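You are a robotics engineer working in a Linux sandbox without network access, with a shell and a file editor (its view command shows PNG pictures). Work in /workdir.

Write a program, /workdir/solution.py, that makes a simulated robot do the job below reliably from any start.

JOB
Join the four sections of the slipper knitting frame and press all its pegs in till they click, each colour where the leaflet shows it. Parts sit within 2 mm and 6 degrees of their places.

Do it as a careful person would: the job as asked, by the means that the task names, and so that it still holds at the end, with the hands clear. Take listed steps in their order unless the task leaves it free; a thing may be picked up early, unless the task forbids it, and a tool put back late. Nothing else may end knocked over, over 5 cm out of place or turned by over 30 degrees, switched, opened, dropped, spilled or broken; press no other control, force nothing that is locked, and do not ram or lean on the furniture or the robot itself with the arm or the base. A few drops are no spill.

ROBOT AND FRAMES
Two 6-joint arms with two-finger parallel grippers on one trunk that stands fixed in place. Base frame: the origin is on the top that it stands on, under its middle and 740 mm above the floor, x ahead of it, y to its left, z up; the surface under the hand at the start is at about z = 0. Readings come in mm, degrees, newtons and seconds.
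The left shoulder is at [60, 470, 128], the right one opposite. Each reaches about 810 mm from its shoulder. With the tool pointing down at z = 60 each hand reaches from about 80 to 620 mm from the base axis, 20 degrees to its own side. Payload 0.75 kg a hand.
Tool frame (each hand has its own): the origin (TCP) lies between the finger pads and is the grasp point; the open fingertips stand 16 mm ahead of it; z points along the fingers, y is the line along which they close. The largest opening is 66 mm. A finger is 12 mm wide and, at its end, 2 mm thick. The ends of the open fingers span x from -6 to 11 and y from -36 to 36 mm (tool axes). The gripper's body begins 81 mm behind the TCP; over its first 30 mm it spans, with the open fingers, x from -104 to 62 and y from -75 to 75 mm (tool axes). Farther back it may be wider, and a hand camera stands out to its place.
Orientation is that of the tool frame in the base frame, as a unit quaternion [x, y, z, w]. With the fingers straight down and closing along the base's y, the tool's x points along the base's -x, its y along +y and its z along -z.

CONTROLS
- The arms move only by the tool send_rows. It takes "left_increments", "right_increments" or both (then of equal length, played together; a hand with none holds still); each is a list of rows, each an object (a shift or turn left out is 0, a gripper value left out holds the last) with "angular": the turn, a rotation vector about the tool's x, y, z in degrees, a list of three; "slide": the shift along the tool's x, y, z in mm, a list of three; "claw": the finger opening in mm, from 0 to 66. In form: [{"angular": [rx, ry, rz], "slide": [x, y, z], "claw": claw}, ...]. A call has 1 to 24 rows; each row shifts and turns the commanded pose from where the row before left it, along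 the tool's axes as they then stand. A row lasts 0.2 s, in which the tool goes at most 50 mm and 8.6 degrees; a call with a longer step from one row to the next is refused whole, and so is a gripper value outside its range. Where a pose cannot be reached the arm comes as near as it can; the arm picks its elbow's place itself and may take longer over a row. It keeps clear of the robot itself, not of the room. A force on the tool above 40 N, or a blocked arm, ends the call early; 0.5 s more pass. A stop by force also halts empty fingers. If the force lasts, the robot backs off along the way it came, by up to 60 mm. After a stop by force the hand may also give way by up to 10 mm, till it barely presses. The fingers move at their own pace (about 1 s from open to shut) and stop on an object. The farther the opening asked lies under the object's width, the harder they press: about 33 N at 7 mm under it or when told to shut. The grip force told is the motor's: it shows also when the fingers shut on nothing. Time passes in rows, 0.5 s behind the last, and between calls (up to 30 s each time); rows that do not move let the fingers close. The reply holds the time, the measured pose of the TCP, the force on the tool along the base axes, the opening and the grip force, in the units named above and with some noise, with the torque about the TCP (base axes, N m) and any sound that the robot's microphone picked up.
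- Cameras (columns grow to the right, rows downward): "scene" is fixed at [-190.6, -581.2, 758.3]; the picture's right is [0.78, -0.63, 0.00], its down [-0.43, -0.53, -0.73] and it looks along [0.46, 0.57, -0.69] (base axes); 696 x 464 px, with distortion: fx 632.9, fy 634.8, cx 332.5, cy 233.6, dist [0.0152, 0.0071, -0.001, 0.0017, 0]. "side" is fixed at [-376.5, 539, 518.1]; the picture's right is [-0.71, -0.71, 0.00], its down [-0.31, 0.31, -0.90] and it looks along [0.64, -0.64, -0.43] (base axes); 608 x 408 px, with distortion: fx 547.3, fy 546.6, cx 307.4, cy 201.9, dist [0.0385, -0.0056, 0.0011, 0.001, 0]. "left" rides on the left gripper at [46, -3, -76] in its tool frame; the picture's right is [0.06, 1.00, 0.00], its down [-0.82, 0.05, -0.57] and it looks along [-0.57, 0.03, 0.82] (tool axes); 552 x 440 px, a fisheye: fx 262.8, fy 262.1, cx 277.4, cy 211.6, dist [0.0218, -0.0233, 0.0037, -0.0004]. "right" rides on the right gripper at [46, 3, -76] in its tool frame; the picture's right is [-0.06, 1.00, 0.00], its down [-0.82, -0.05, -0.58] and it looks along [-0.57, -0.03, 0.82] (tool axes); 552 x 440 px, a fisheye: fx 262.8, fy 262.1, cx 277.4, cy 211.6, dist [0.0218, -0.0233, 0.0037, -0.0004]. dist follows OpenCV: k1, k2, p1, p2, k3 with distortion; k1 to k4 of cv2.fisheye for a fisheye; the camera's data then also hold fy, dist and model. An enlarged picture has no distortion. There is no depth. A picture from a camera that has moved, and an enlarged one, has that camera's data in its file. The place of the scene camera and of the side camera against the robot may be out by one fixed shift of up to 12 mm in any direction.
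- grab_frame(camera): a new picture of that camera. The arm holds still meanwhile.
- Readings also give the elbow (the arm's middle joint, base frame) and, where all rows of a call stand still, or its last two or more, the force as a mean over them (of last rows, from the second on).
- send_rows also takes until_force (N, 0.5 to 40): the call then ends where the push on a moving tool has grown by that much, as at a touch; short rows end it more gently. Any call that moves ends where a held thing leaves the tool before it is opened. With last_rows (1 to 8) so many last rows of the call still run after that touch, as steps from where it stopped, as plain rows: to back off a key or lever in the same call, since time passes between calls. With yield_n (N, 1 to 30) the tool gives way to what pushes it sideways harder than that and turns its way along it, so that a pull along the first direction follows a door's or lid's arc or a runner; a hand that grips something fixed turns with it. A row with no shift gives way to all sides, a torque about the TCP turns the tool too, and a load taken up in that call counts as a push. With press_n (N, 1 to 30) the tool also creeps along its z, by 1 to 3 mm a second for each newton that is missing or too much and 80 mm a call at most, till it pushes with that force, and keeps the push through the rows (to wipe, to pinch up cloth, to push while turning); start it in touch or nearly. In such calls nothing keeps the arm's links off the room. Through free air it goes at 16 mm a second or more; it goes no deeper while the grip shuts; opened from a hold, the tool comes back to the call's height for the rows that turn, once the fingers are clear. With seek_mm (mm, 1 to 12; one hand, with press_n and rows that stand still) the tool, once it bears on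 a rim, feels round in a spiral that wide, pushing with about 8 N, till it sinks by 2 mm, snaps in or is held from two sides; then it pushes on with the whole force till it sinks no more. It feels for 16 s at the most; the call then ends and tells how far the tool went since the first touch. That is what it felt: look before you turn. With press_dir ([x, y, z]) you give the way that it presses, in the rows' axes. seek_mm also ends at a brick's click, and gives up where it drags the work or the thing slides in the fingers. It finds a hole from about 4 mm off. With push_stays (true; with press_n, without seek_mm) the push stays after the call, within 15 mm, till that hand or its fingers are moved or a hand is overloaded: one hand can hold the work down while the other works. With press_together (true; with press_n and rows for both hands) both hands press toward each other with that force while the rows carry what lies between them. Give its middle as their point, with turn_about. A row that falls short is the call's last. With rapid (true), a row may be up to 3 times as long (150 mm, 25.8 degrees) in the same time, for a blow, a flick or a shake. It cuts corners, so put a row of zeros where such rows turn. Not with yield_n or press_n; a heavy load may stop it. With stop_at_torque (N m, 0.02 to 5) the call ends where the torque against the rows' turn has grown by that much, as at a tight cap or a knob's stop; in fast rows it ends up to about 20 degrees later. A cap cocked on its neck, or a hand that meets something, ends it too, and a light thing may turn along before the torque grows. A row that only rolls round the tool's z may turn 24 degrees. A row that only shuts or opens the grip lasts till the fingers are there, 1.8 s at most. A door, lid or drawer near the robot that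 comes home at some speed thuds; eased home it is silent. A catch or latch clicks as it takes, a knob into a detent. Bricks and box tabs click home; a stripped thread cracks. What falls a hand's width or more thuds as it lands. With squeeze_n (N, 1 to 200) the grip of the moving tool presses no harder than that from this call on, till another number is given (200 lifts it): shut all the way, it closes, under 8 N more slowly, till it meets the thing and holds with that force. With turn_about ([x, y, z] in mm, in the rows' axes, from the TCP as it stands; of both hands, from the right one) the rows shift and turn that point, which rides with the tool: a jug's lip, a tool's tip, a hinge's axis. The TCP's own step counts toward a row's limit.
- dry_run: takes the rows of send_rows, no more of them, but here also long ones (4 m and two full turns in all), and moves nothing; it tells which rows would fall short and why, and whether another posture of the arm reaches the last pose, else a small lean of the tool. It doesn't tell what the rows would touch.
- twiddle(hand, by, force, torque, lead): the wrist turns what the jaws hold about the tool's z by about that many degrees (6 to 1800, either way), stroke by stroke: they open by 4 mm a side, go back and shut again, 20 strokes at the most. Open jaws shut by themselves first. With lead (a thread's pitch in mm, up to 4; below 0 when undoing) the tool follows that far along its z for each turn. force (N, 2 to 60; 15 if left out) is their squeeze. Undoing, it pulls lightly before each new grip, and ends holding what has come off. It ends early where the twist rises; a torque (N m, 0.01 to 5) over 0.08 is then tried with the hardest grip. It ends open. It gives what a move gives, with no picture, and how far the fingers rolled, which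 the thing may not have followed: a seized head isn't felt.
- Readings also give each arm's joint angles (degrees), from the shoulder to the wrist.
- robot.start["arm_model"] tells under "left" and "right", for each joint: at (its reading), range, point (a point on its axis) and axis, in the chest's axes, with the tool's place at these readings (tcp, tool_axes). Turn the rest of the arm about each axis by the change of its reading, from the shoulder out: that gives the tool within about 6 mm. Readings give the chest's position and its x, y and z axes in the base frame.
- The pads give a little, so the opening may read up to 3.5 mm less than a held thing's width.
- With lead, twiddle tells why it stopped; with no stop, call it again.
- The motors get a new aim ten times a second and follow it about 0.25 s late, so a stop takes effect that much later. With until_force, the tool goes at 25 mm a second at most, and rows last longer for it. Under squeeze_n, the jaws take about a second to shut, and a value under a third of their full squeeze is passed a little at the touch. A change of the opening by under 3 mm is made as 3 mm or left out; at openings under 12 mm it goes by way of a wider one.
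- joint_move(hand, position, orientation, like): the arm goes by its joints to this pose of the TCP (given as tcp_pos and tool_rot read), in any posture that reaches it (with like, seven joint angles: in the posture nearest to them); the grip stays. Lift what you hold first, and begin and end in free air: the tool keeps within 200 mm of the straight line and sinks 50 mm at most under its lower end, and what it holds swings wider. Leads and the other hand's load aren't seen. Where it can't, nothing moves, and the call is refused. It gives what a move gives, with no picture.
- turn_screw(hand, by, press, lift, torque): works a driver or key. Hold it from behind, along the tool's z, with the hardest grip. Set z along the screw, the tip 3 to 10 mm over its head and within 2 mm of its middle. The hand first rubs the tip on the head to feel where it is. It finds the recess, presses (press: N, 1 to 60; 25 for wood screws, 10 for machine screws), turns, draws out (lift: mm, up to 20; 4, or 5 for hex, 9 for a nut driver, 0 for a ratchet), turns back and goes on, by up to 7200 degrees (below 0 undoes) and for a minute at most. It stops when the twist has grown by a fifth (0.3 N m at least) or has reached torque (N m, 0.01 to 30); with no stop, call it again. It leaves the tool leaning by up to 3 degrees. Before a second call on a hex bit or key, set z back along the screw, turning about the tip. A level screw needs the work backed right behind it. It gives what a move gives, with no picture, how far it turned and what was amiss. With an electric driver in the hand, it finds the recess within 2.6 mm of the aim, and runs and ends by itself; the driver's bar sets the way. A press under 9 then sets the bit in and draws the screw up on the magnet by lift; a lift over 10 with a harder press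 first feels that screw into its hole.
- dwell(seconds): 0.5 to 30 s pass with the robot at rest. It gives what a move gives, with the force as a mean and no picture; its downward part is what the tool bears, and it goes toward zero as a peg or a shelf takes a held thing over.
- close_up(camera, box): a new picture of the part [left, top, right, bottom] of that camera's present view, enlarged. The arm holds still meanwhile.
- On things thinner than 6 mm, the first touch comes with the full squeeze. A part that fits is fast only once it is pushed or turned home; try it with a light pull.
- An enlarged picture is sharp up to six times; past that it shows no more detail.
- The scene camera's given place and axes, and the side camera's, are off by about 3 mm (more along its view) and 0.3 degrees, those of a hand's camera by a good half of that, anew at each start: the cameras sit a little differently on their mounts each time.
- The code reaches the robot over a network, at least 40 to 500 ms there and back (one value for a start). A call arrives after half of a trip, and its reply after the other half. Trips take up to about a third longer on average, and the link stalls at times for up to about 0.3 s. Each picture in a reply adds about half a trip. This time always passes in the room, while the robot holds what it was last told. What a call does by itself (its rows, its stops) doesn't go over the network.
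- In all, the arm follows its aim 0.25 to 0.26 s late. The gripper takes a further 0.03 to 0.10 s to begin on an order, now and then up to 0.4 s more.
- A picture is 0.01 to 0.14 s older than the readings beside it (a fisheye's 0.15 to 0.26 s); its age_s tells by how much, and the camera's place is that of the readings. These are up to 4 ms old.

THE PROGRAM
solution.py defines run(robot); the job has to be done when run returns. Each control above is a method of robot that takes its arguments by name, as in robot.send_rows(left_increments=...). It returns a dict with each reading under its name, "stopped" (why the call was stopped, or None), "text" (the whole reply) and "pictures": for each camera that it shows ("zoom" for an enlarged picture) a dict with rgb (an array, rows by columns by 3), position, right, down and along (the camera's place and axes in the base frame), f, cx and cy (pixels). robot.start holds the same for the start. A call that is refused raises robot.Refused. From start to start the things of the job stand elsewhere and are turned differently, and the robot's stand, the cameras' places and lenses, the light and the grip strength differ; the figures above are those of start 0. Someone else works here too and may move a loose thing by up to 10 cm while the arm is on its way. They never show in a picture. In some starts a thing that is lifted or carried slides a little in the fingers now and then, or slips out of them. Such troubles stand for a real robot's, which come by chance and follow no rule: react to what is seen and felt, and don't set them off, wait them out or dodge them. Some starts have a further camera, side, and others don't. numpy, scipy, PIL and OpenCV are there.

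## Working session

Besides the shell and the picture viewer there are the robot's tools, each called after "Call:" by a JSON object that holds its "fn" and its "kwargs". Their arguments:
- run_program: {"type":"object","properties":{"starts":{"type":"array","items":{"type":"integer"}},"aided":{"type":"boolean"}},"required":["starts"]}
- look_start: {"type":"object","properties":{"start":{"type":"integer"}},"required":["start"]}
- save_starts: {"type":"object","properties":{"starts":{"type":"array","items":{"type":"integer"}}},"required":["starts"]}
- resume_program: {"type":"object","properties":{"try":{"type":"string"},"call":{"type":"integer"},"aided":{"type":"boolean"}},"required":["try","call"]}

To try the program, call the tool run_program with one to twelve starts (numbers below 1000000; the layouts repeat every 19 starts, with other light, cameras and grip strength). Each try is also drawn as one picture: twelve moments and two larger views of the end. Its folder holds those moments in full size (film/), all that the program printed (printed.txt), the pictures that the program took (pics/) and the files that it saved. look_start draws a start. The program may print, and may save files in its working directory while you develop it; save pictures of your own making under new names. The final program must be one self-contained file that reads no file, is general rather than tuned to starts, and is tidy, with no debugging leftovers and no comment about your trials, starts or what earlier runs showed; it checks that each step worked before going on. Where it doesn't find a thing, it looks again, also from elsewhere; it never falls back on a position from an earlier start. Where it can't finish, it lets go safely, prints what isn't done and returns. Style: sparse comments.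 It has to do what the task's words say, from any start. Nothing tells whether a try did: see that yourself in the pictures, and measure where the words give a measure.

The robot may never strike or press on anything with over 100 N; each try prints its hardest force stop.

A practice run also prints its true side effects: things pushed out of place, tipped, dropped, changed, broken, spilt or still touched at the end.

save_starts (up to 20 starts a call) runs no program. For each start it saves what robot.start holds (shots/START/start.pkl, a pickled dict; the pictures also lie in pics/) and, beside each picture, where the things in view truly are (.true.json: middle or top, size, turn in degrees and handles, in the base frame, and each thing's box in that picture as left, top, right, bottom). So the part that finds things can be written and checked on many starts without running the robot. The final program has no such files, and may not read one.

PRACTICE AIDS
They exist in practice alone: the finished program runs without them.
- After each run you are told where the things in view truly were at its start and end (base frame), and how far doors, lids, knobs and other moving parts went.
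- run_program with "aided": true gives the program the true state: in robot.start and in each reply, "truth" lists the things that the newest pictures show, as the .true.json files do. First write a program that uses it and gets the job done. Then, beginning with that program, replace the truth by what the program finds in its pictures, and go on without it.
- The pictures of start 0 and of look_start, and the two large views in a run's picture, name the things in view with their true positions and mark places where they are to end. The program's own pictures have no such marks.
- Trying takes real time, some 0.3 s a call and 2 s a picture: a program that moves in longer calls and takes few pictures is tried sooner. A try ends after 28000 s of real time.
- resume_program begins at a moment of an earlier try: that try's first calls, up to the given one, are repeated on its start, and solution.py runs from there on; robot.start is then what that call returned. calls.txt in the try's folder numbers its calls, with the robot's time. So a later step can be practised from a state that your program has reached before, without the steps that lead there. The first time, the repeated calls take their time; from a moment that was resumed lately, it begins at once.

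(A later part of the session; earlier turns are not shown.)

View /workdir/v/sc0.png

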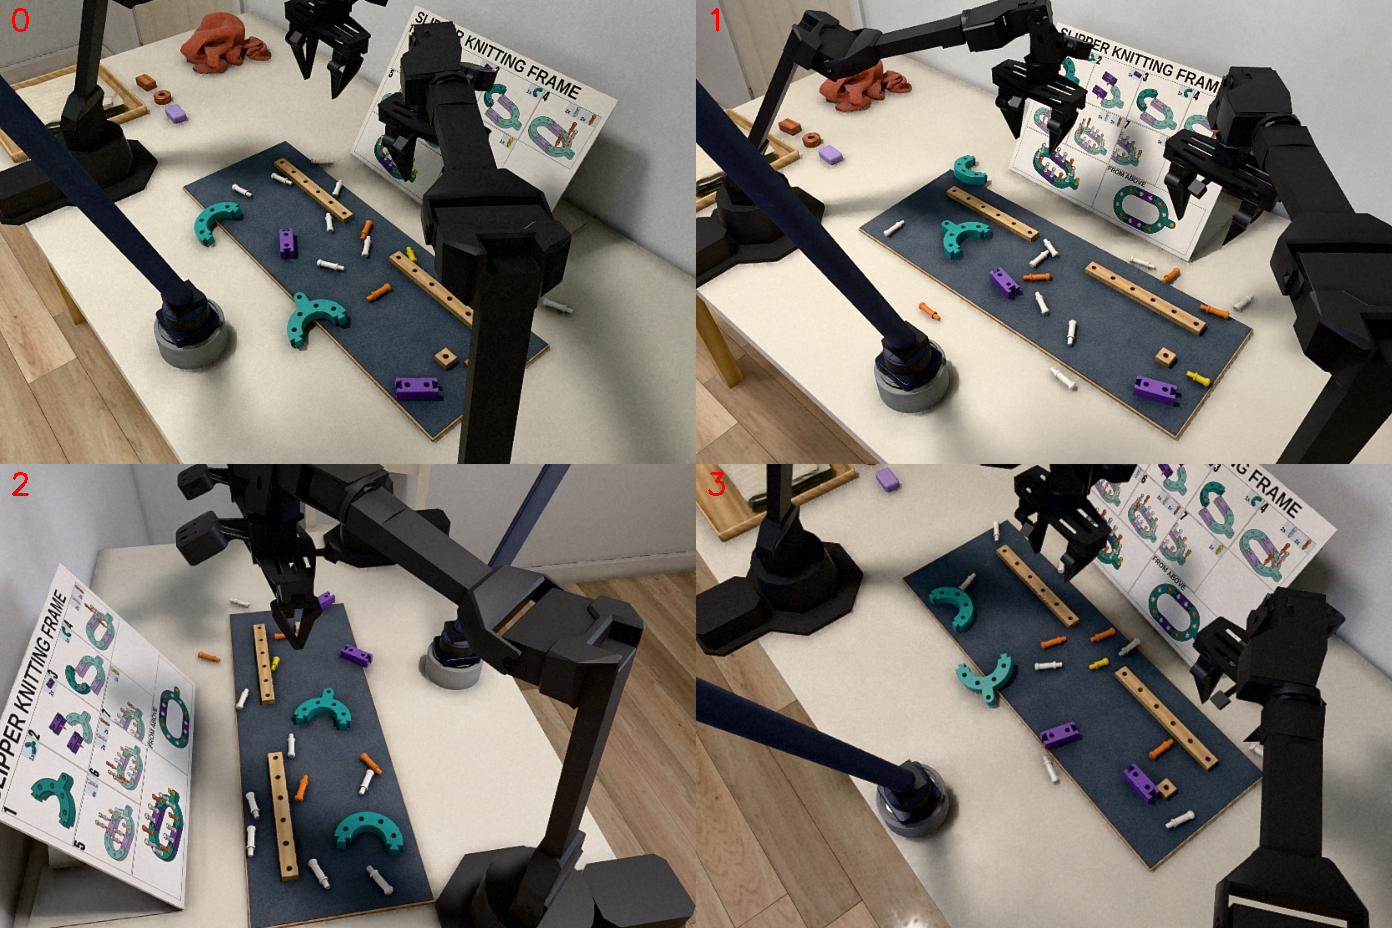

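View /workdir/v/sc1.png

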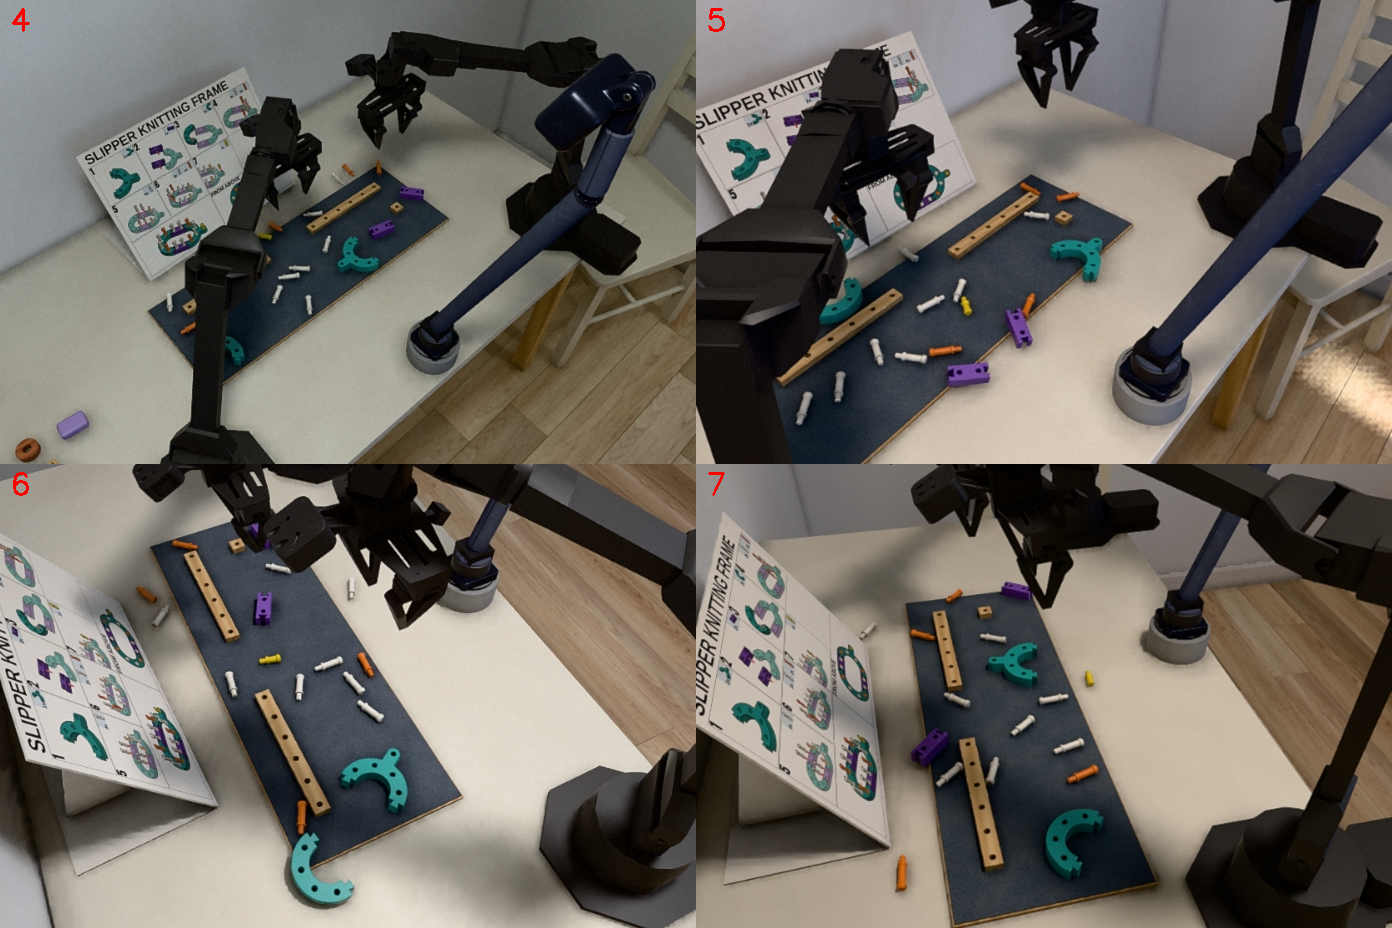

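View /workdir/v/sc2.png

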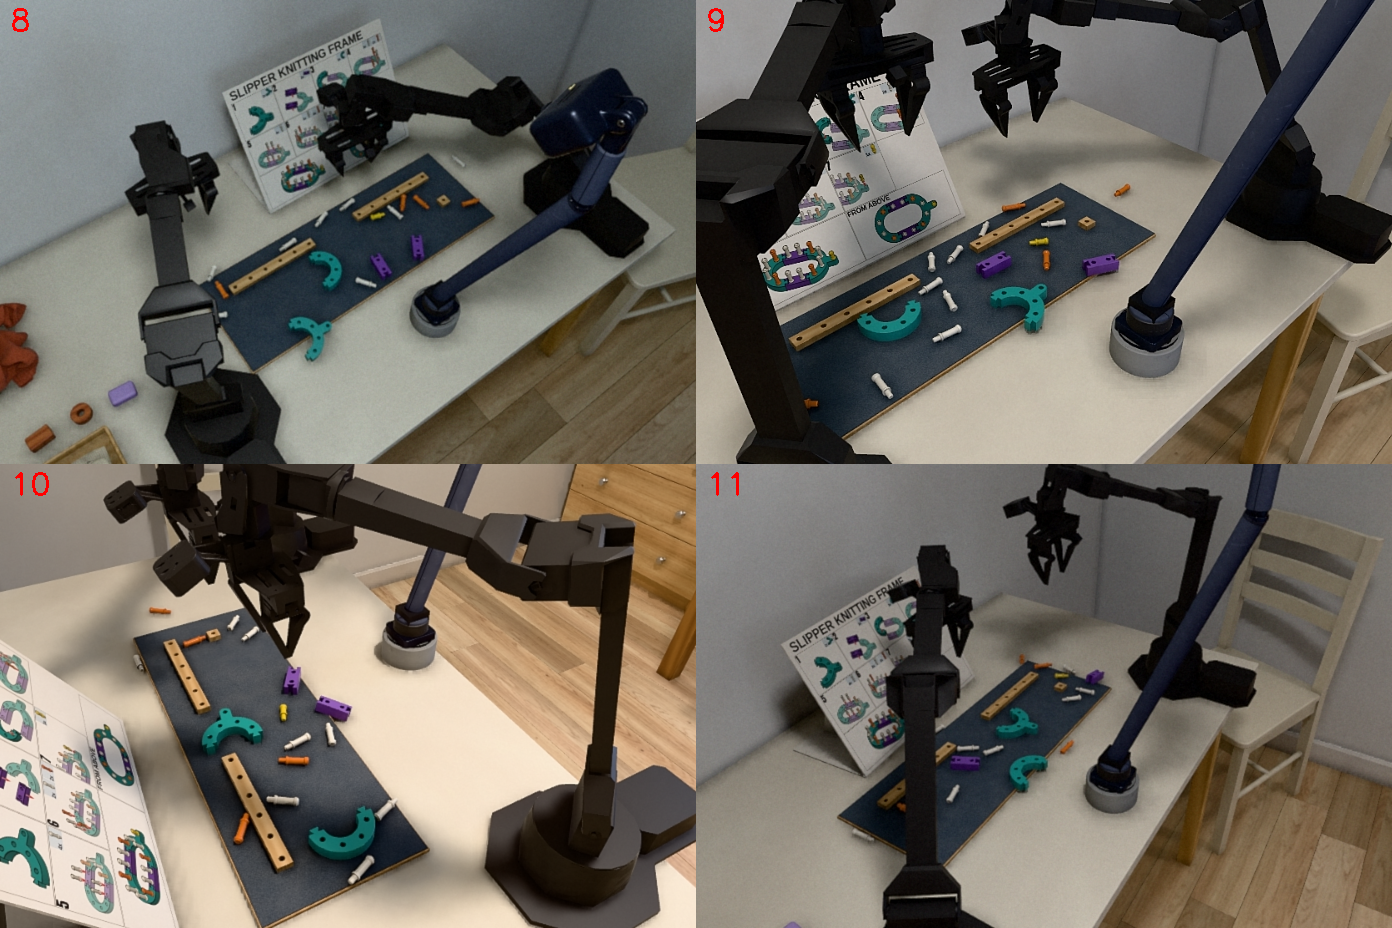

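View /workdir/v/sc3.png

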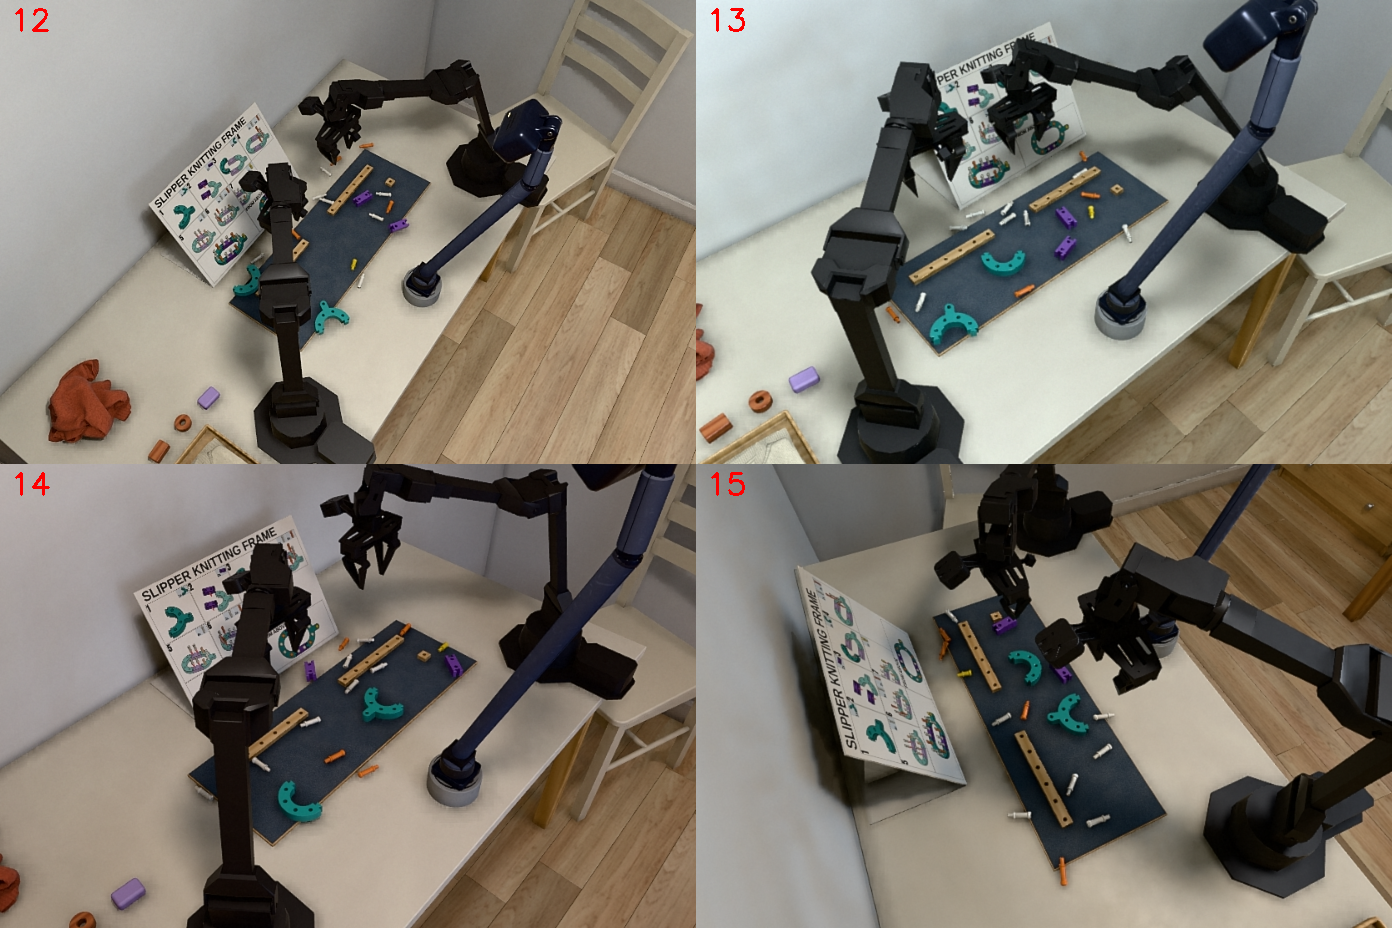

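View /workdir/v/sc4.png

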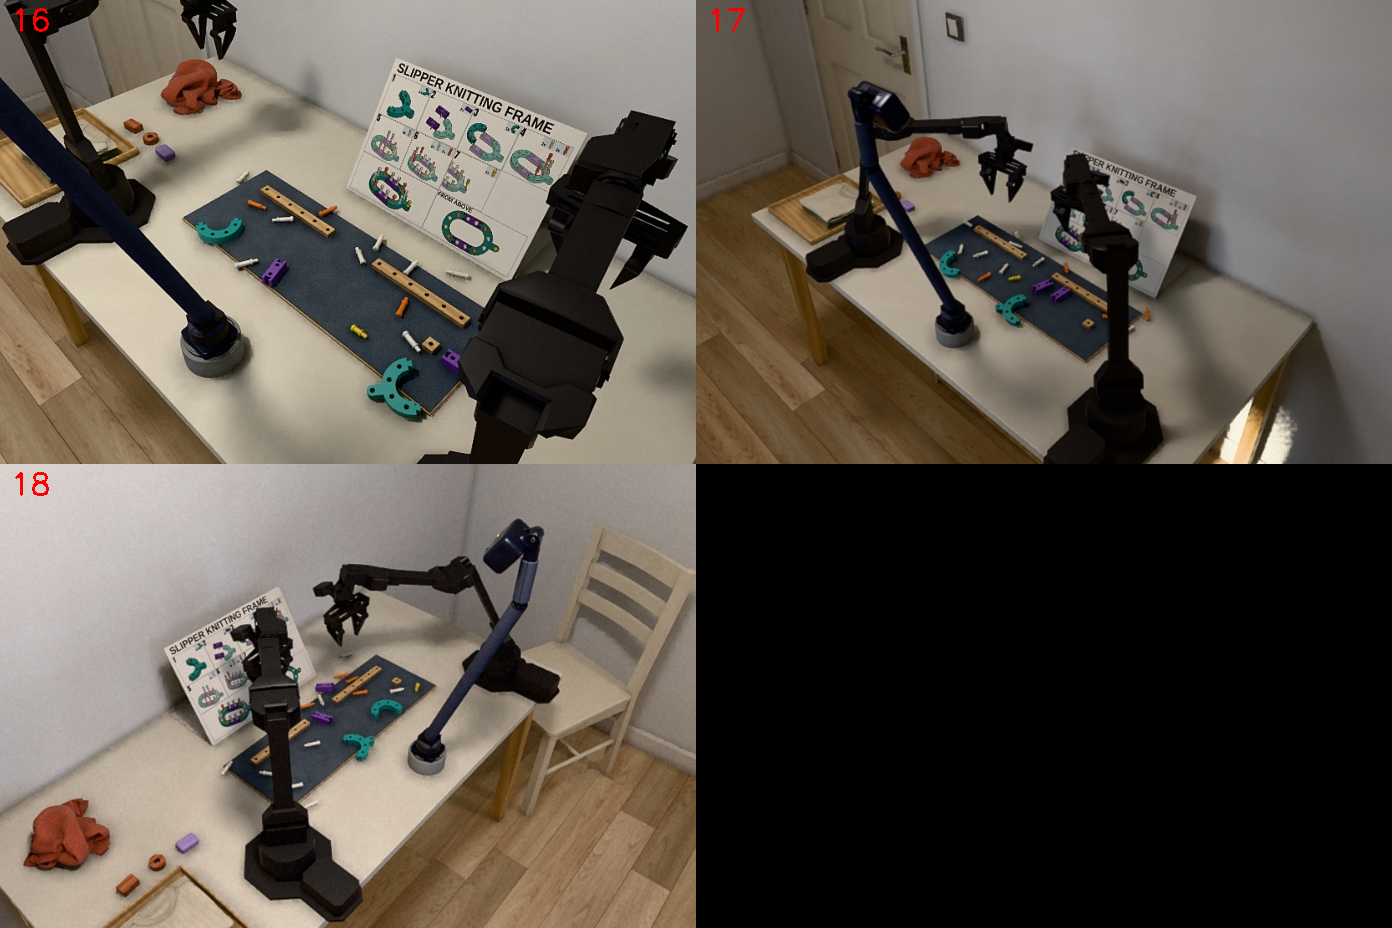

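```bash
cd /workdir; python3 -c "
import json,glob
for i in range(19):
    th={}
    for f in glob.glob(f'shots/{i}/pics/*.true.json'):
        for t in json.load(open(f))['things']:
            th[(t['name'],tuple(t['centre']))]=t
    print(i,len(th), sorted(set(k[0] for k in th)) if i==0 else '')
    print('  ',' '.join('%s(%d,%d,%d|%d,%d)'%(''.join(w[0] for w in t['name'].split())[:1]+t['name'][-3:-2],*t['centre'],t['yaw'],t['tilt']) for k,t in sorted(th.items())))
"
```

```text
0 16 ['lugged frame end', 'orange frame peg', 'plain frame end', 'straight frame section', 'white frame peg']
   le(157,-76,17|80,9) op(268,-109,14|-90,90) op(298,-285,14|-93,90) op(312,-324,14|-98,90) op(346,12,14|122,90) pe(153,195,16|105,10) si(192,-271,17|-38,0) si(219,68,17|-124,0) wp(238,234,14|-166,90) wp(246,-16,14|-147,90) wp(309,67,14|147,90) wp(315,217,14|-162,90) wp(321,-19,14|131,90) wp(380,131,14|126,90) wp(412,218,9|66,75) wp(469,-297,6|113,90)
1 16 
   le(257,161,17|87,0) op(105,77,6|178,90) op(267,-11,14|43,90) op(387,-273,14|14,90) op(417,-180,9|-64,99) pe(409,284,16|152,9) si(199,-278,17|111,0) si(220,19,17|-105,0) wp(140,-162,6|174,90) wp(198,266,14|93,90) wp(209,-126,14|120,90) wp(227,-53,14|-32,90) wp(305,13,14|90,90) wp(337,15,14|-25,90) wp(415,-125,6|10,90) wp(442,-299,6|169,90)
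2 16 
   le(248,69,17|-109,0) op(196,198,14|128,90) op(293,-138,14|180,90) op(308,226,14|-122,90) op(441,-107,6|-33,90) pe(225,317,17|-109,0) si(170,-53,17|138,0) si(208,-231,17|-144,0) wp(212,231,14|69,90) wp(227,388,14|-73,90) wp(303,367,14|122,90) wp(314,140,14|-108,90) wp(377,-272,6|144,90) wp(382,245,14|112,90) wp(385,22,14|-121,90) wp(389,303,14|96,90)
3 16 
   le(204,100,16|-118,13) op(341,97,14|-106,90) op(350,-158,14|90,90) op(416,57,14|-102,90) op(532,-173,6|-71,90) pe(250,257,17|-1,0) si(238,-46,17|-17,0) si(285,-181,17|90,0) wp(195,-78,6|-15,90) wp(293,-257,14|-102,90) wp(297,290,14|109,90) wp(305,65,14|-121,90) wp(410,356,14|146,90) wp(435,11,14|4,93) wp(461,222,9|-30,75) wp(472,-259,6|103,90)
4 16 
   le(263,-30,17|86,0) op(352,328,14|177,90) op(437,-273,14|-128,90) op(451,37,12|39,110) op(483,-215,6|-8,90) pe(267,314,17|-41,0) si(283,-135,17|77,0) si(317,-268,17|38,0) wp(236,117,14|-124,90) wp(300,151,14|-147,90) wp(320,102,14|149,90) wp(322,72,14|136,90) wp(334,-17,14|-144,90) wp(423,-51,14|147,90) wp(431,330,14|-119,90) wp(478,-176,6|-7,90)
5 16 
   le(223,-155,17|-95,0) op(222,-9,14|-158,90) op(254,135,14|140,90) op(343,-266,14|152,90) op(410,-236,14|-91,90) pe(443,179,17|178,0) si(200,143,15|53,14) si(202,37,15|-29,13) wp(283,174,14|120,90) wp(319,269,14|-132,90) wp(324,39,14|-151,90) wp(326,199,14|-116,90) wp(326,319,14|-140,90) wp(338,85,14|168,90) wp(352,-185,14|119,90) wp(451,33,12|-76,85)
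6 16 
   le(295,251,17|-147,0) op(228,75,14|-4,90) op(393,-301,14|49,90) op(421,260,14|153,90) op(488,-226,6|24,90) pe(435,337,15|11,9) si(258,-263,17|96,0) si(325,-98,17|-116,0) wp(171,-85,6|153,90) wp(260,96,14|10,90) wp(261,151,14|22,90) wp(267,-176,14|47,90) wp(279,48,14|89,90) wp(337,69,14|-27,90) wp(426,19,14|-9,90) wp(480,-168,6|42,90)
7 16 
   le(287,8,17|-13,0) op(239,257,14|57,90) op(355,-220,13|151,94) op(422,-106,14|-143,90) op(486,353,6|-5,90) pe(283,356,17|-37,0) si(237,-207,17|146,0) si(435,166,17|-133,0) wp(241,101,14|-178,90) wp(244,203,14|46,90) wp(299,149,14|99,90) wp(305,-73,14|-95,90) wp(356,225,14|177,90) wp(386,71,14|-116,90) wp(414,220,14|99,90) wp(517,-152,6|-121,90)
8 16 
   le(106,229,16|-95,10) op(170,-261,14|165,90) op(237,-166,14|96,90) op(260,-130,14|-135,90) op(306,331,14|88,90) pe(215,117,17|-101,0) si(144,-75,17|146,0) si(153,21,17|170,0) wp(141,71,14|124,90) wp(251,-98,14|96,90) wp(259,371,13|-14,86) wp(285,-327,6|-175,90) wp(319,154,14|-175,90) wp(332,-19,14|-171,90) wp(334,53,14|-155,90) wp(354,328,11|-43,105)
9 16 
   le(178,62,17|-87,0) op(232,-32,14|-134,90) op(238,407,14|136,90) op(296,-301,6|-86,90) op(390,-100,14|155,90) pe(279,240,17|160,0) si(161,-86,17|-114,0) si(281,42,17|87,0) wp(190,314,14|-95,90) wp(209,193,14|172,90) wp(265,146,14|-108,90) wp(300,-116,14|148,90) wp(311,149,14|-175,90) wp(350,71,14|-155,90) wp(362,110,14|-124,90) wp(371,-13,14|36,90)
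10 16 
   le(370,48,17|-98,0) op(307,156,14|12,90) op(348,-209,14|134,90) op(377,-354,6|-35,90) op(419,235,14|-180,90) pe(302,314,17|91,0) si(201,83,15|-47,14) si(232,-12,17|58,0) wp(231,297,14|145,90) wp(233,132,14|-149,90) wp(246,-180,14|80,90) wp(260,-232,14|-177,90) wp(286,124,14|62,90) wp(309,364,14|79,90) wp(352,217,14|4,90) wp(458,-200,6|-180,90)
11 16 
   le(255,-77,17|-171,0) op(140,-80,6|179,90) op(296,250,14|-96,90) op(345,-323,14|138,90) op(411,-327,9|5,98) pe(168,43,17|0,0) si(211,-344,15|90,13) si(281,89,17|28,0) wp(203,-277,14|-81,90) wp(214,-231,14|136,90) wp(250,169,14|-165,90) wp(260,21,14|153,90) wp(286,-353,6|-109,90) wp(308,45,14|128,90) wp(325,334,6|93,90) wp(409,26,6|-8,90)
12 16 
   le(159,208,17|-30,9) op(212,-180,14|-166,90) op(385,50,14|74,90) op(402,-348,6|137,90) op(445,-241,6|-97,90) pe(388,246,17|-172,0) si(156,-138,16|-116,20) si(293,-160,17|-108,0) wp(148,68,6|-164,90) wp(225,-129,14|97,90) wp(253,-211,14|117,90) wp(376,-95,14|102,90) wp(404,-98,11|42,105) wp(410,97,9|33,75) wp(423,173,6|-15,90) wp(446,-191,6|171,90)
13 16 
   le(199,268,17|-25,0) op(170,107,14|174,90) op(291,-193,14|131,90) op(294,346,6|89,90) op(408,-279,12|-21,106) pe(252,97,17|145,0) si(201,-34,17|-73,0) si(269,-96,17|170,0) wp(150,-175,9|46,75) wp(281,289,14|-141,90) wp(329,-29,14|-122,90) wp(354,8,14|-177,90) wp(363,-225,14|-180,90) wp(384,-16,14|-158,90) wp(405,108,11|-73,105) wp(421,50,6|-18,90)
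14 16 
   le(232,-52,17|88,0) op(142,82,6|163,90) op(211,105,14|165,90) op(353,-309,14|-171,90) op(434,-175,6|-73,90) pe(186,239,17|88,0) si(188,-274,17|145,0) si(422,-48,13|-42,10) wp(304,216,14|92,90) wp(312,69,14|158,90) wp(313,-160,14|166,90) wp(318,-70,14|-173,90) wp(341,332,6|-86,90) wp(371,195,14|151,90) wp(381,-130,14|-155,90) wp(400,-215,13|17,111)
15 16 
   le(287,109,17|-13,0) op(357,59,14|143,90) op(428,385,11|70,105) op(449,-209,14|-172,90) op(467,-169,9|-24,75) pe(306,-44,17|-173,0) si(245,-2,17|-81,0) si(309,-177,17|-168,0) wp(211,139,13|92,86) wp(254,210,14|104,90) wp(275,-217,14|-152,90) wp(328,331,14|-94,90) wp(342,249,14|134,90) wp(412,60,14|100,90) wp(415,-258,14|-164,90) wp(458,262,9|-149,75)
16 16 
   le(148,-267,15|138,12) op(293,-173,14|109,90) op(295,233,14|-164,90) op(389,110,14|-99,90) op(391,-397,6|174,90) pe(184,221,17|-125,0) si(186,55,17|18,0) si(258,-318,17|93,0) wp(167,115,13|79,94) wp(243,-233,14|164,90) wp(302,158,14|-130,90) wp(335,-31,14|149,90) wp(344,343,6|-71,90) wp(380,-123,14|95,90) wp(390,-33,14|111,90) wp(435,-193,6|-66,90)
17 16 
   le(151,-47,16|119,13) op(197,99,14|-93,90) op(317,-262,14|-150,90) op(389,-44,13|116,94) op(400,-321,6|-49,90) pe(158,209,17|147,16) si(279,-52,17|-15,0) si(289,-109,17|177,0) wp(236,244,14|129,90) wp(260,183,14|-111,90) wp(263,85,14|108,90) wp(315,-320,6|-94,90) wp(339,328,14|177,90) wp(352,32,14|-89,90) wp(365,139,14|14,90) wp(406,173,11|-27,105)
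18 16 
   le(162,76,17|-109,0) op(308,-91,14|145,90) op(365,-122,14|168,90) op(387,57,14|157,90) op(408,-118,9|-5,75) pe(207,-83,17|-32,0) si(316,71,17|-165,0) si(403,-37,16|-149,14) wp(132,321,6|163,90) wp(200,306,14|148,90) wp(231,-174,14|149,90) wp(269,164,14|148,90) wp(283,321,14|123,90) wp(374,12,14|-120,90) wp(380,379,13|130,110) wp(467,-214,6|64,90)
```

```bash
cd /workdir; cat > solution.py <<'EOF'
import numpy as np
def run(robot):
    for box in ([345,55,590,280],[385,65,490,150],[460,85,570,185],[355,120,460,215],[425,185,525,270],[410,140,510,215]):
        r=robot.close_up(camera='scene',box=box)
        print(r['text'])
        print({k:(v if k!='rgb' else v.shape) for k,v in r['pictures']['zoom'].items()})
    for box in ([355,345,475,425],[185,195,305,295],[330,285,450,365]):
        r=robot.close_up(camera='scene',box=box)
    r=robot.grab_frame(camera='left')
    print(r['text'])
    print(dir(robot))
EOF
```

```text
(no output)
```

Call:
{"fn": "run_program", "kwargs": {"starts": [16], "aided": true}}

```text
start 16: the program ran to its end; ended at 1 s after 10 calls; force stops 0; side effects: none; picture: runs/002_start16/film.png
truly, at the start (base frame, mm): lugged frame end middle [148.0, -267.0, 15.0], turned 138.0 degrees; plain frame end middle [184.0, 221.0, 17.0], turned -125.0 degrees; straight frame section middle [186.0, 55.0, 17.0], turned 18.0 degrees; straight frame section middle [258.0, -318.0, 17.0], turned 93.0 degrees; orange frame peg middle [295.0, 233.0, 14.0], turned -164.0 degrees; white frame peg middle [390.0, -33.0, 14.0], turned 111.0 degrees; white frame peg middle [380.0, -123.0, 14.0], turned 95.0 degrees; orange frame peg middle [293.0, -173.0, 14.0], turned 109.0 degrees; white frame peg middle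 [344.0, 343.0, 6.0], turned -71.0 degrees; white frame peg middle [335.0, -31.0, 14.0], turned 149.0 degrees; orange frame peg middle [389.0, 110.0, 14.0], turned -99.0 degrees; white frame peg middle [167.0, 115.0, 13.0], turned 79.0 degrees; white frame peg middle [302.0, 158.0, 14.0], turned -130.0 degrees; orange frame peg middle [391.0, -397.0, 6.0], turned 174.0 degrees; white frame peg middle [243.0, -233.0, 14.0], turned 164.0 degrees; white frame peg middle [435.0, -193.0, 6.0], turned -66.0 degrees
truly, at the end (base frame, mm): lugged frame end middle [148.0, -267.0, 15.0], turned 138.0 degrees; plain frame end middle [184.0, 221.0, 17.0], turned -125.0 degrees; straight frame section middle [186.0, 55.0, 17.0], turned 18.0 degrees; straight frame section middle [258.0, -318.0, 17.0], turned 93.0 degrees; orange frame peg middle [295.0, 233.0, 14.0], turned -164.0 degrees; white frame peg middle [390.0, -33.0, 14.0], turned 111.0 degrees; white frame peg middle [380.0, -123.0, 14.0], turned 95.0 degrees; orange frame peg middle [293.0, -173.0, 14.0], turned 109.0 degrees; white frame peg middle [344.0, 343.0, 6.0], turned -71.0 degrees; white frame peg middle [335.0, -31.0, 14.0], turned 149.0 degrees; orange frame peg middle [389.0, 110.0, 14.0], turned -99.0 degrees; white frame peg middle [167.0, 115.0, 13.0], turned 79.0 degrees; white frame peg middle [302.0, 158.0, 14.0], turned -130.0 degrees; orange frame peg middle [391.0, -397.0, 6.0], turned 174.0 degrees; white frame peg middle [243.0, -233.0, 14.0], turned 164.0 degrees; white frame peg middle [435.0, -193.0, 6.0], turned -66.0 degrees
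2.05 times; it has an f, cx and cy of its own
{'position': array([-267.1, -537.5,  804.7]), 'right': array([ 0.6963, -0.7177,  0.    ]), 'down': array([-0.4878, -0.4732, -0.7336]), 'along': array([ 0.5265,  0.5108, -0.6796]), 'f': 1166.8, 'cx': 72.2, 'cy': 364.7, 'age_s': 0.042, 'rgb': (460, 696, 3)}
5.43 times; it has an f, cx and cy of its own
{'position': array([-267.1, -537.5,  804.7]), 'right': array([ 0.6963, -0.7177,  0.    ]), 'down': array([-0.4878, -0.4732, -0.7336]), 'along': array([ 0.5265,  0.5108, -0.6796]), 'f': 3087.5, 'cx': -220.6, 'cy': 910.8, 'age_s': 0.039, 'rgb': (460, 696, 3)}
4.62 times; it has an f, cx and cy of its own
{'position': array([-267.1, -537.5,  804.7]), 'right': array([ 0.6963, -0.7177,  0.    ]), 'down': array([-0.4878, -0.4732, -0.7336]), 'along': array([ 0.5265,  0.5108, -0.6796]), 'f': 2627.6, 'cx': -491.9, 'cy': 682.4, 'age_s': 0.046, 'rgb': (460, 696, 3)}
4.86 times; it has an f, cx and cy of its own
{'position': array([-267.1, -537.5,  804.7]), 'right': array([ 0.6963, -0.7177,  0.    ]), 'down': array([-0.4878, -0.4732, -0.7336]), 'along': array([ 0.5265,  0.5108, -0.6796]), 'f': 2759.3, 'cx': -15.7, 'cy': 549.4, 'age_s': 0.02, 'rgb': (460, 696, 3)}
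5.43 times; it has an f, cx and cy of its own
{'position': array([-267.1, -537.5,  804.7]), 'right': array([ 0.6963, -0.7177,  0.    ]), 'down': array([-0.4878, -0.4732, -0.7336]), 'along': array([ 0.5265,  0.5108, -0.6796]), 'f': 3087.5, 'cx': -424.2, 'cy': 262.6, 'age_s': 0.05, 'rgb': (460, 696, 3)}
6.15 times; it has an f, cx and cy of its own
{'position': array([-267.1, -537.5,  804.7]), 'right': array([ 0.6963, -0.7177,  0.    ]), 'down': array([-0.4878, -0.4732, -0.7336]), 'along': array([ 0.5265,  0.5108, -0.6796]), 'f': 3496.7, 'cx': -434.6, 'cy': 573.3, 'age_s': 0.024, 'rgb': (460, 696, 3)}
taken
['Refused', '__class__', '__delattr__', '__dict__', '__dir__', '__doc__', '__eq__', '__firstlineno__', '__format__', '__ge__', '__getattr__', '__getattribute__', '__getstate__', '__gt__', '__hash__', '__init__', '__init_subclass__', '__le__', '__lt__', '__module__', '__ne__', '__new__', '__reduce__', '__reduce_ex__', '__repr__', '__setattr__', '__sizeof__', '__static_attributes__', '__str__', '__subclasshook__', '__weakref__', '_answer', '_n', 'start']
```

```bash
cd /workdir; ls runs/* runs/002_start16/*; cat runs/002_start16/calls.txt; python3 -c "
import cv2,glob,numpy as np
f=sorted(glob.glob('runs/002_start16/pics/*zoom.png'));print(f)
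ims=[cv2.imread(x) for x in f]
cv2.imwrite('v/a.png',np.vstack([np.hstack(ims[1:3]),np.hstack(ims[3:5])]))
cv2.imwrite('v/b.png',np.vstack([np.hstack(ims[5:7]),np.hstack(ims[7:9])]))
"
```

```text
runs/002_start16/calls.txt
runs/002_start16/film.png
runs/002_start16/printed.txt
runs/002_start16/solution.py

runs/002_start16:
calls.txt
film
film.png
pics
printed.txt
solution.py

runs/002_start16/film:
00_0s.png
01_0s.png
02_0s.png
03_0s.png
04_0s.png
05_0s.png
06_1s.png
07_1s.png
08_1s.png
09_1s.png
10_1s.png
11_1s.png

runs/002_start16/pics:
000_left.json
000_left.png
000_right.json
000_right.png
000_scene.json
000_scene.png
000_side.json
000_side.png
001_zoom.json
001_zoom.png
002_zoom.json
002_zoom.png
003_zoom.json
003_zoom.png
004_zoom.json
004_zoom.png
005_zoom.json
005_zoom.png
006_zoom.json
006_zoom.png
007_zoom.json
007_zoom.png
008_zoom.json
008_zoom.png
009_zoom.json
009_zoom.png
010_left.json
010_left.png
1 0.1 s close_up
2 0.2 s close_up
3 0.3 s close_up
4 0.5 s close_up
5 0.6 s close_up
6 0.8 s close_up
7 0.9 s close_up
8 1.1 s close_up
9 1.2 s close_up
10 1.3 s grab_frame
['runs/002_start16/pics/001_zoom.png', 'runs/002_start16/pics/002_zoom.png', 'runs/002_start16/pics/003_zoom.png', 'runs/002_start16/pics/004_zoom.png', 'runs/002_start16/pics/005_zoom.png', 'runs/002_start16/pics/006_zoom.png', 'runs/002_start16/pics/007_zoom.png', 'runs/002_start16/pics/008_zoom.png', 'runs/002_start16/pics/009_zoom.png']
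```

View /workdir/v/a.png

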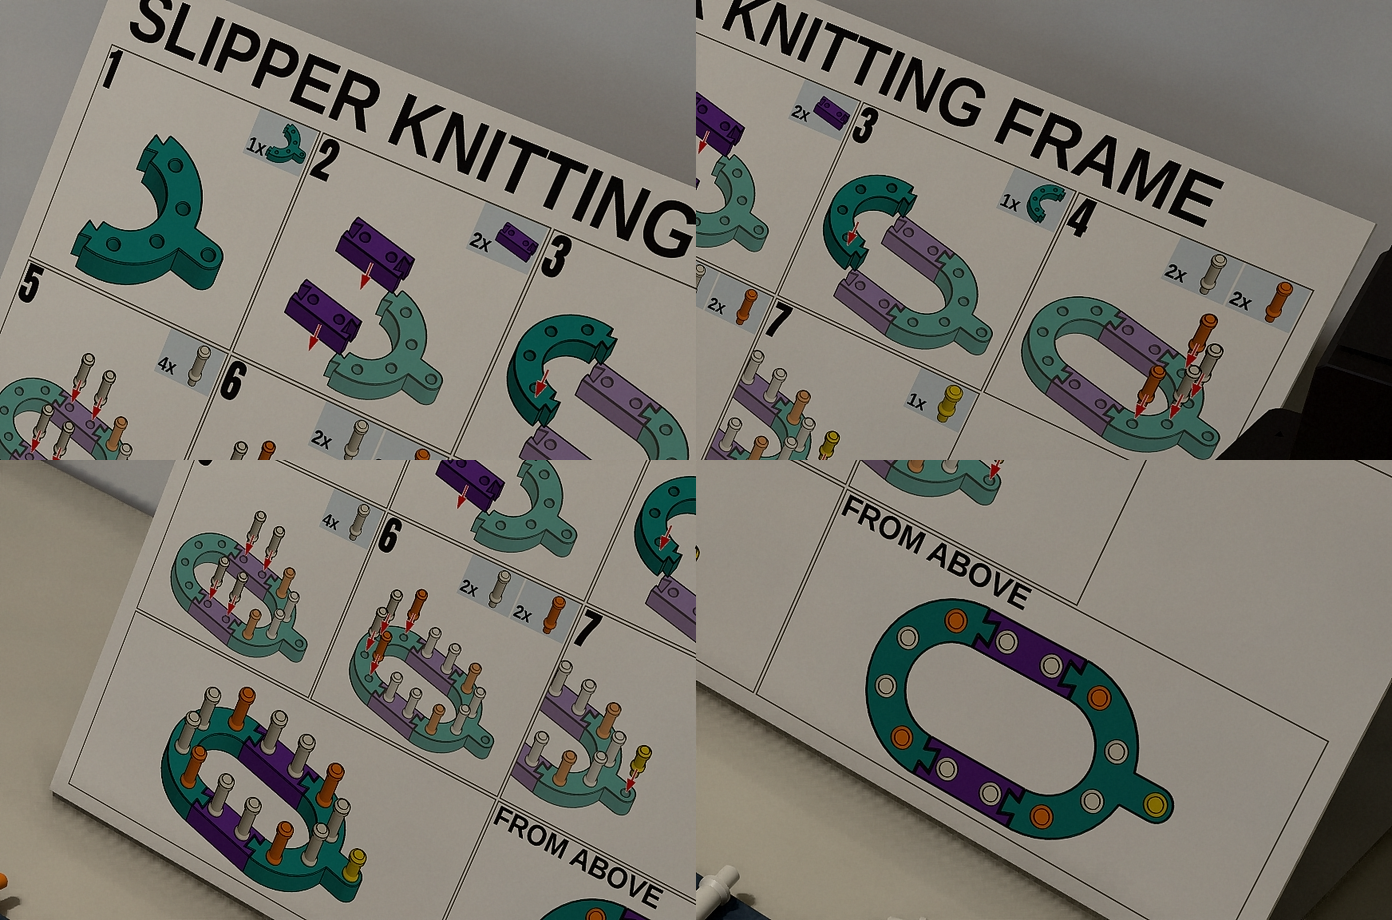

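View /workdir/v/b.png

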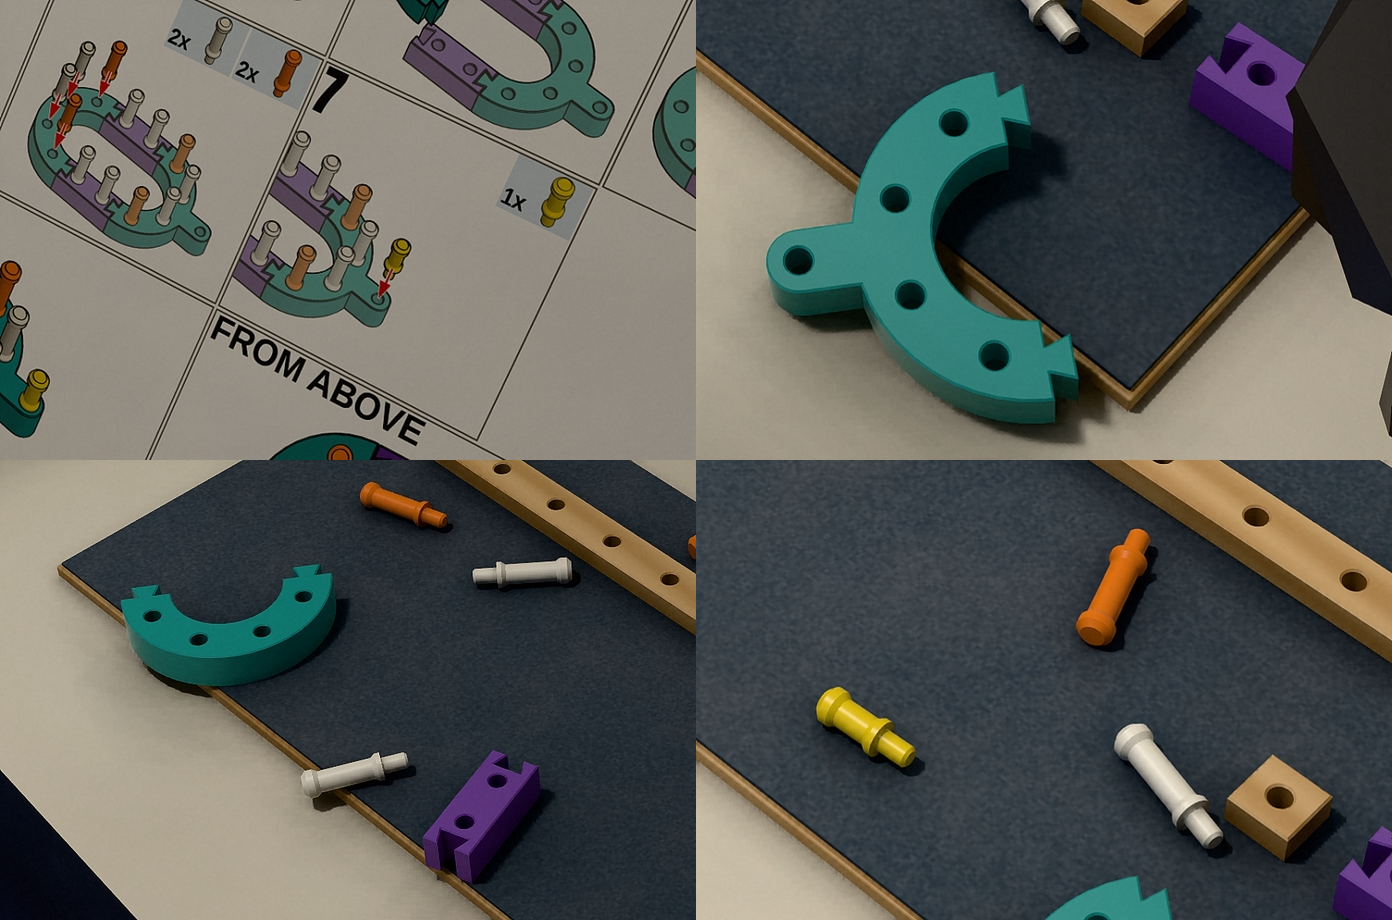

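```bash
cd /workdir; cat > solution.py <<'EOF'
import numpy as np, os, time
from scipy.spatial.transform import Rotation as Rot
def run(robot):
    print(os.getcwd(), os.path.exists('/workdir/shots'), os.cpu_count())
    t0=time.time()
    def show(r,tag):
        print(tag, 't',r['t'], r['right_tcp_pos'], r['right_tool_rot'], r['right_contact_force'], r['right_joint angles'], r['right_opening'], r['stopped'], list(r.get('pictures',{}).keys()), round(time.time()-t0,1))
    r=robot.start; show(r,'start')
    r=robot.send_rows(right_increments=[{'slide':[0,0,0]}]); show(r,'zero'); print(r['text']); print(r.keys())
    r=robot.send_rows(right_increments=[{'slide':[0,0,0]}]); show(r,'zero')
    r=robot.send_rows(right_increments=[{'slide':[10,30,10]}]*8); show(r,'move')
    r=robot.dwell(seconds=1); show(r,'dwell'); print(r['text'])
    for ax in range(3):
        for sg in (1,-1):
            for k in range(8):
                s=[0,0,0]; s[ax]=sg*1.0
                r=robot.send_rows(right_increments=[{'slide':s}]); show(r,f'ax{ax} {sg}')
    r=robot.grab_frame(camera='right')
    r=robot.close_up(camera='right',box=[176,110,376,270])
    print({k:(v if k!='rgb' else v.shape) for k,v in r['pictures']['zoom'].items()})
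    r=robot.send_rows(right_increments=[{'claw':12}]); show(r,'claw')
    r=robot.grab_frame(camera='right')
    r=robot.close_up(camera='right',box=[176,110,376,270])
    r=robot.send_rows(right_increments=[{'claw':0}]); show(r,'claw')
    r=robot.grab_frame(camera='right')
    r=robot.close_up(camera='right',box=[230,130,322,204])
    r=robot.grab_frame(camera='scene')
    r=robot.grab_frame(camera='side')
    r=robot.dry_run(right_increments=[{'slide':[0,400,0]}]); print(r['text'])
EOF
```

```text
(no output)
```

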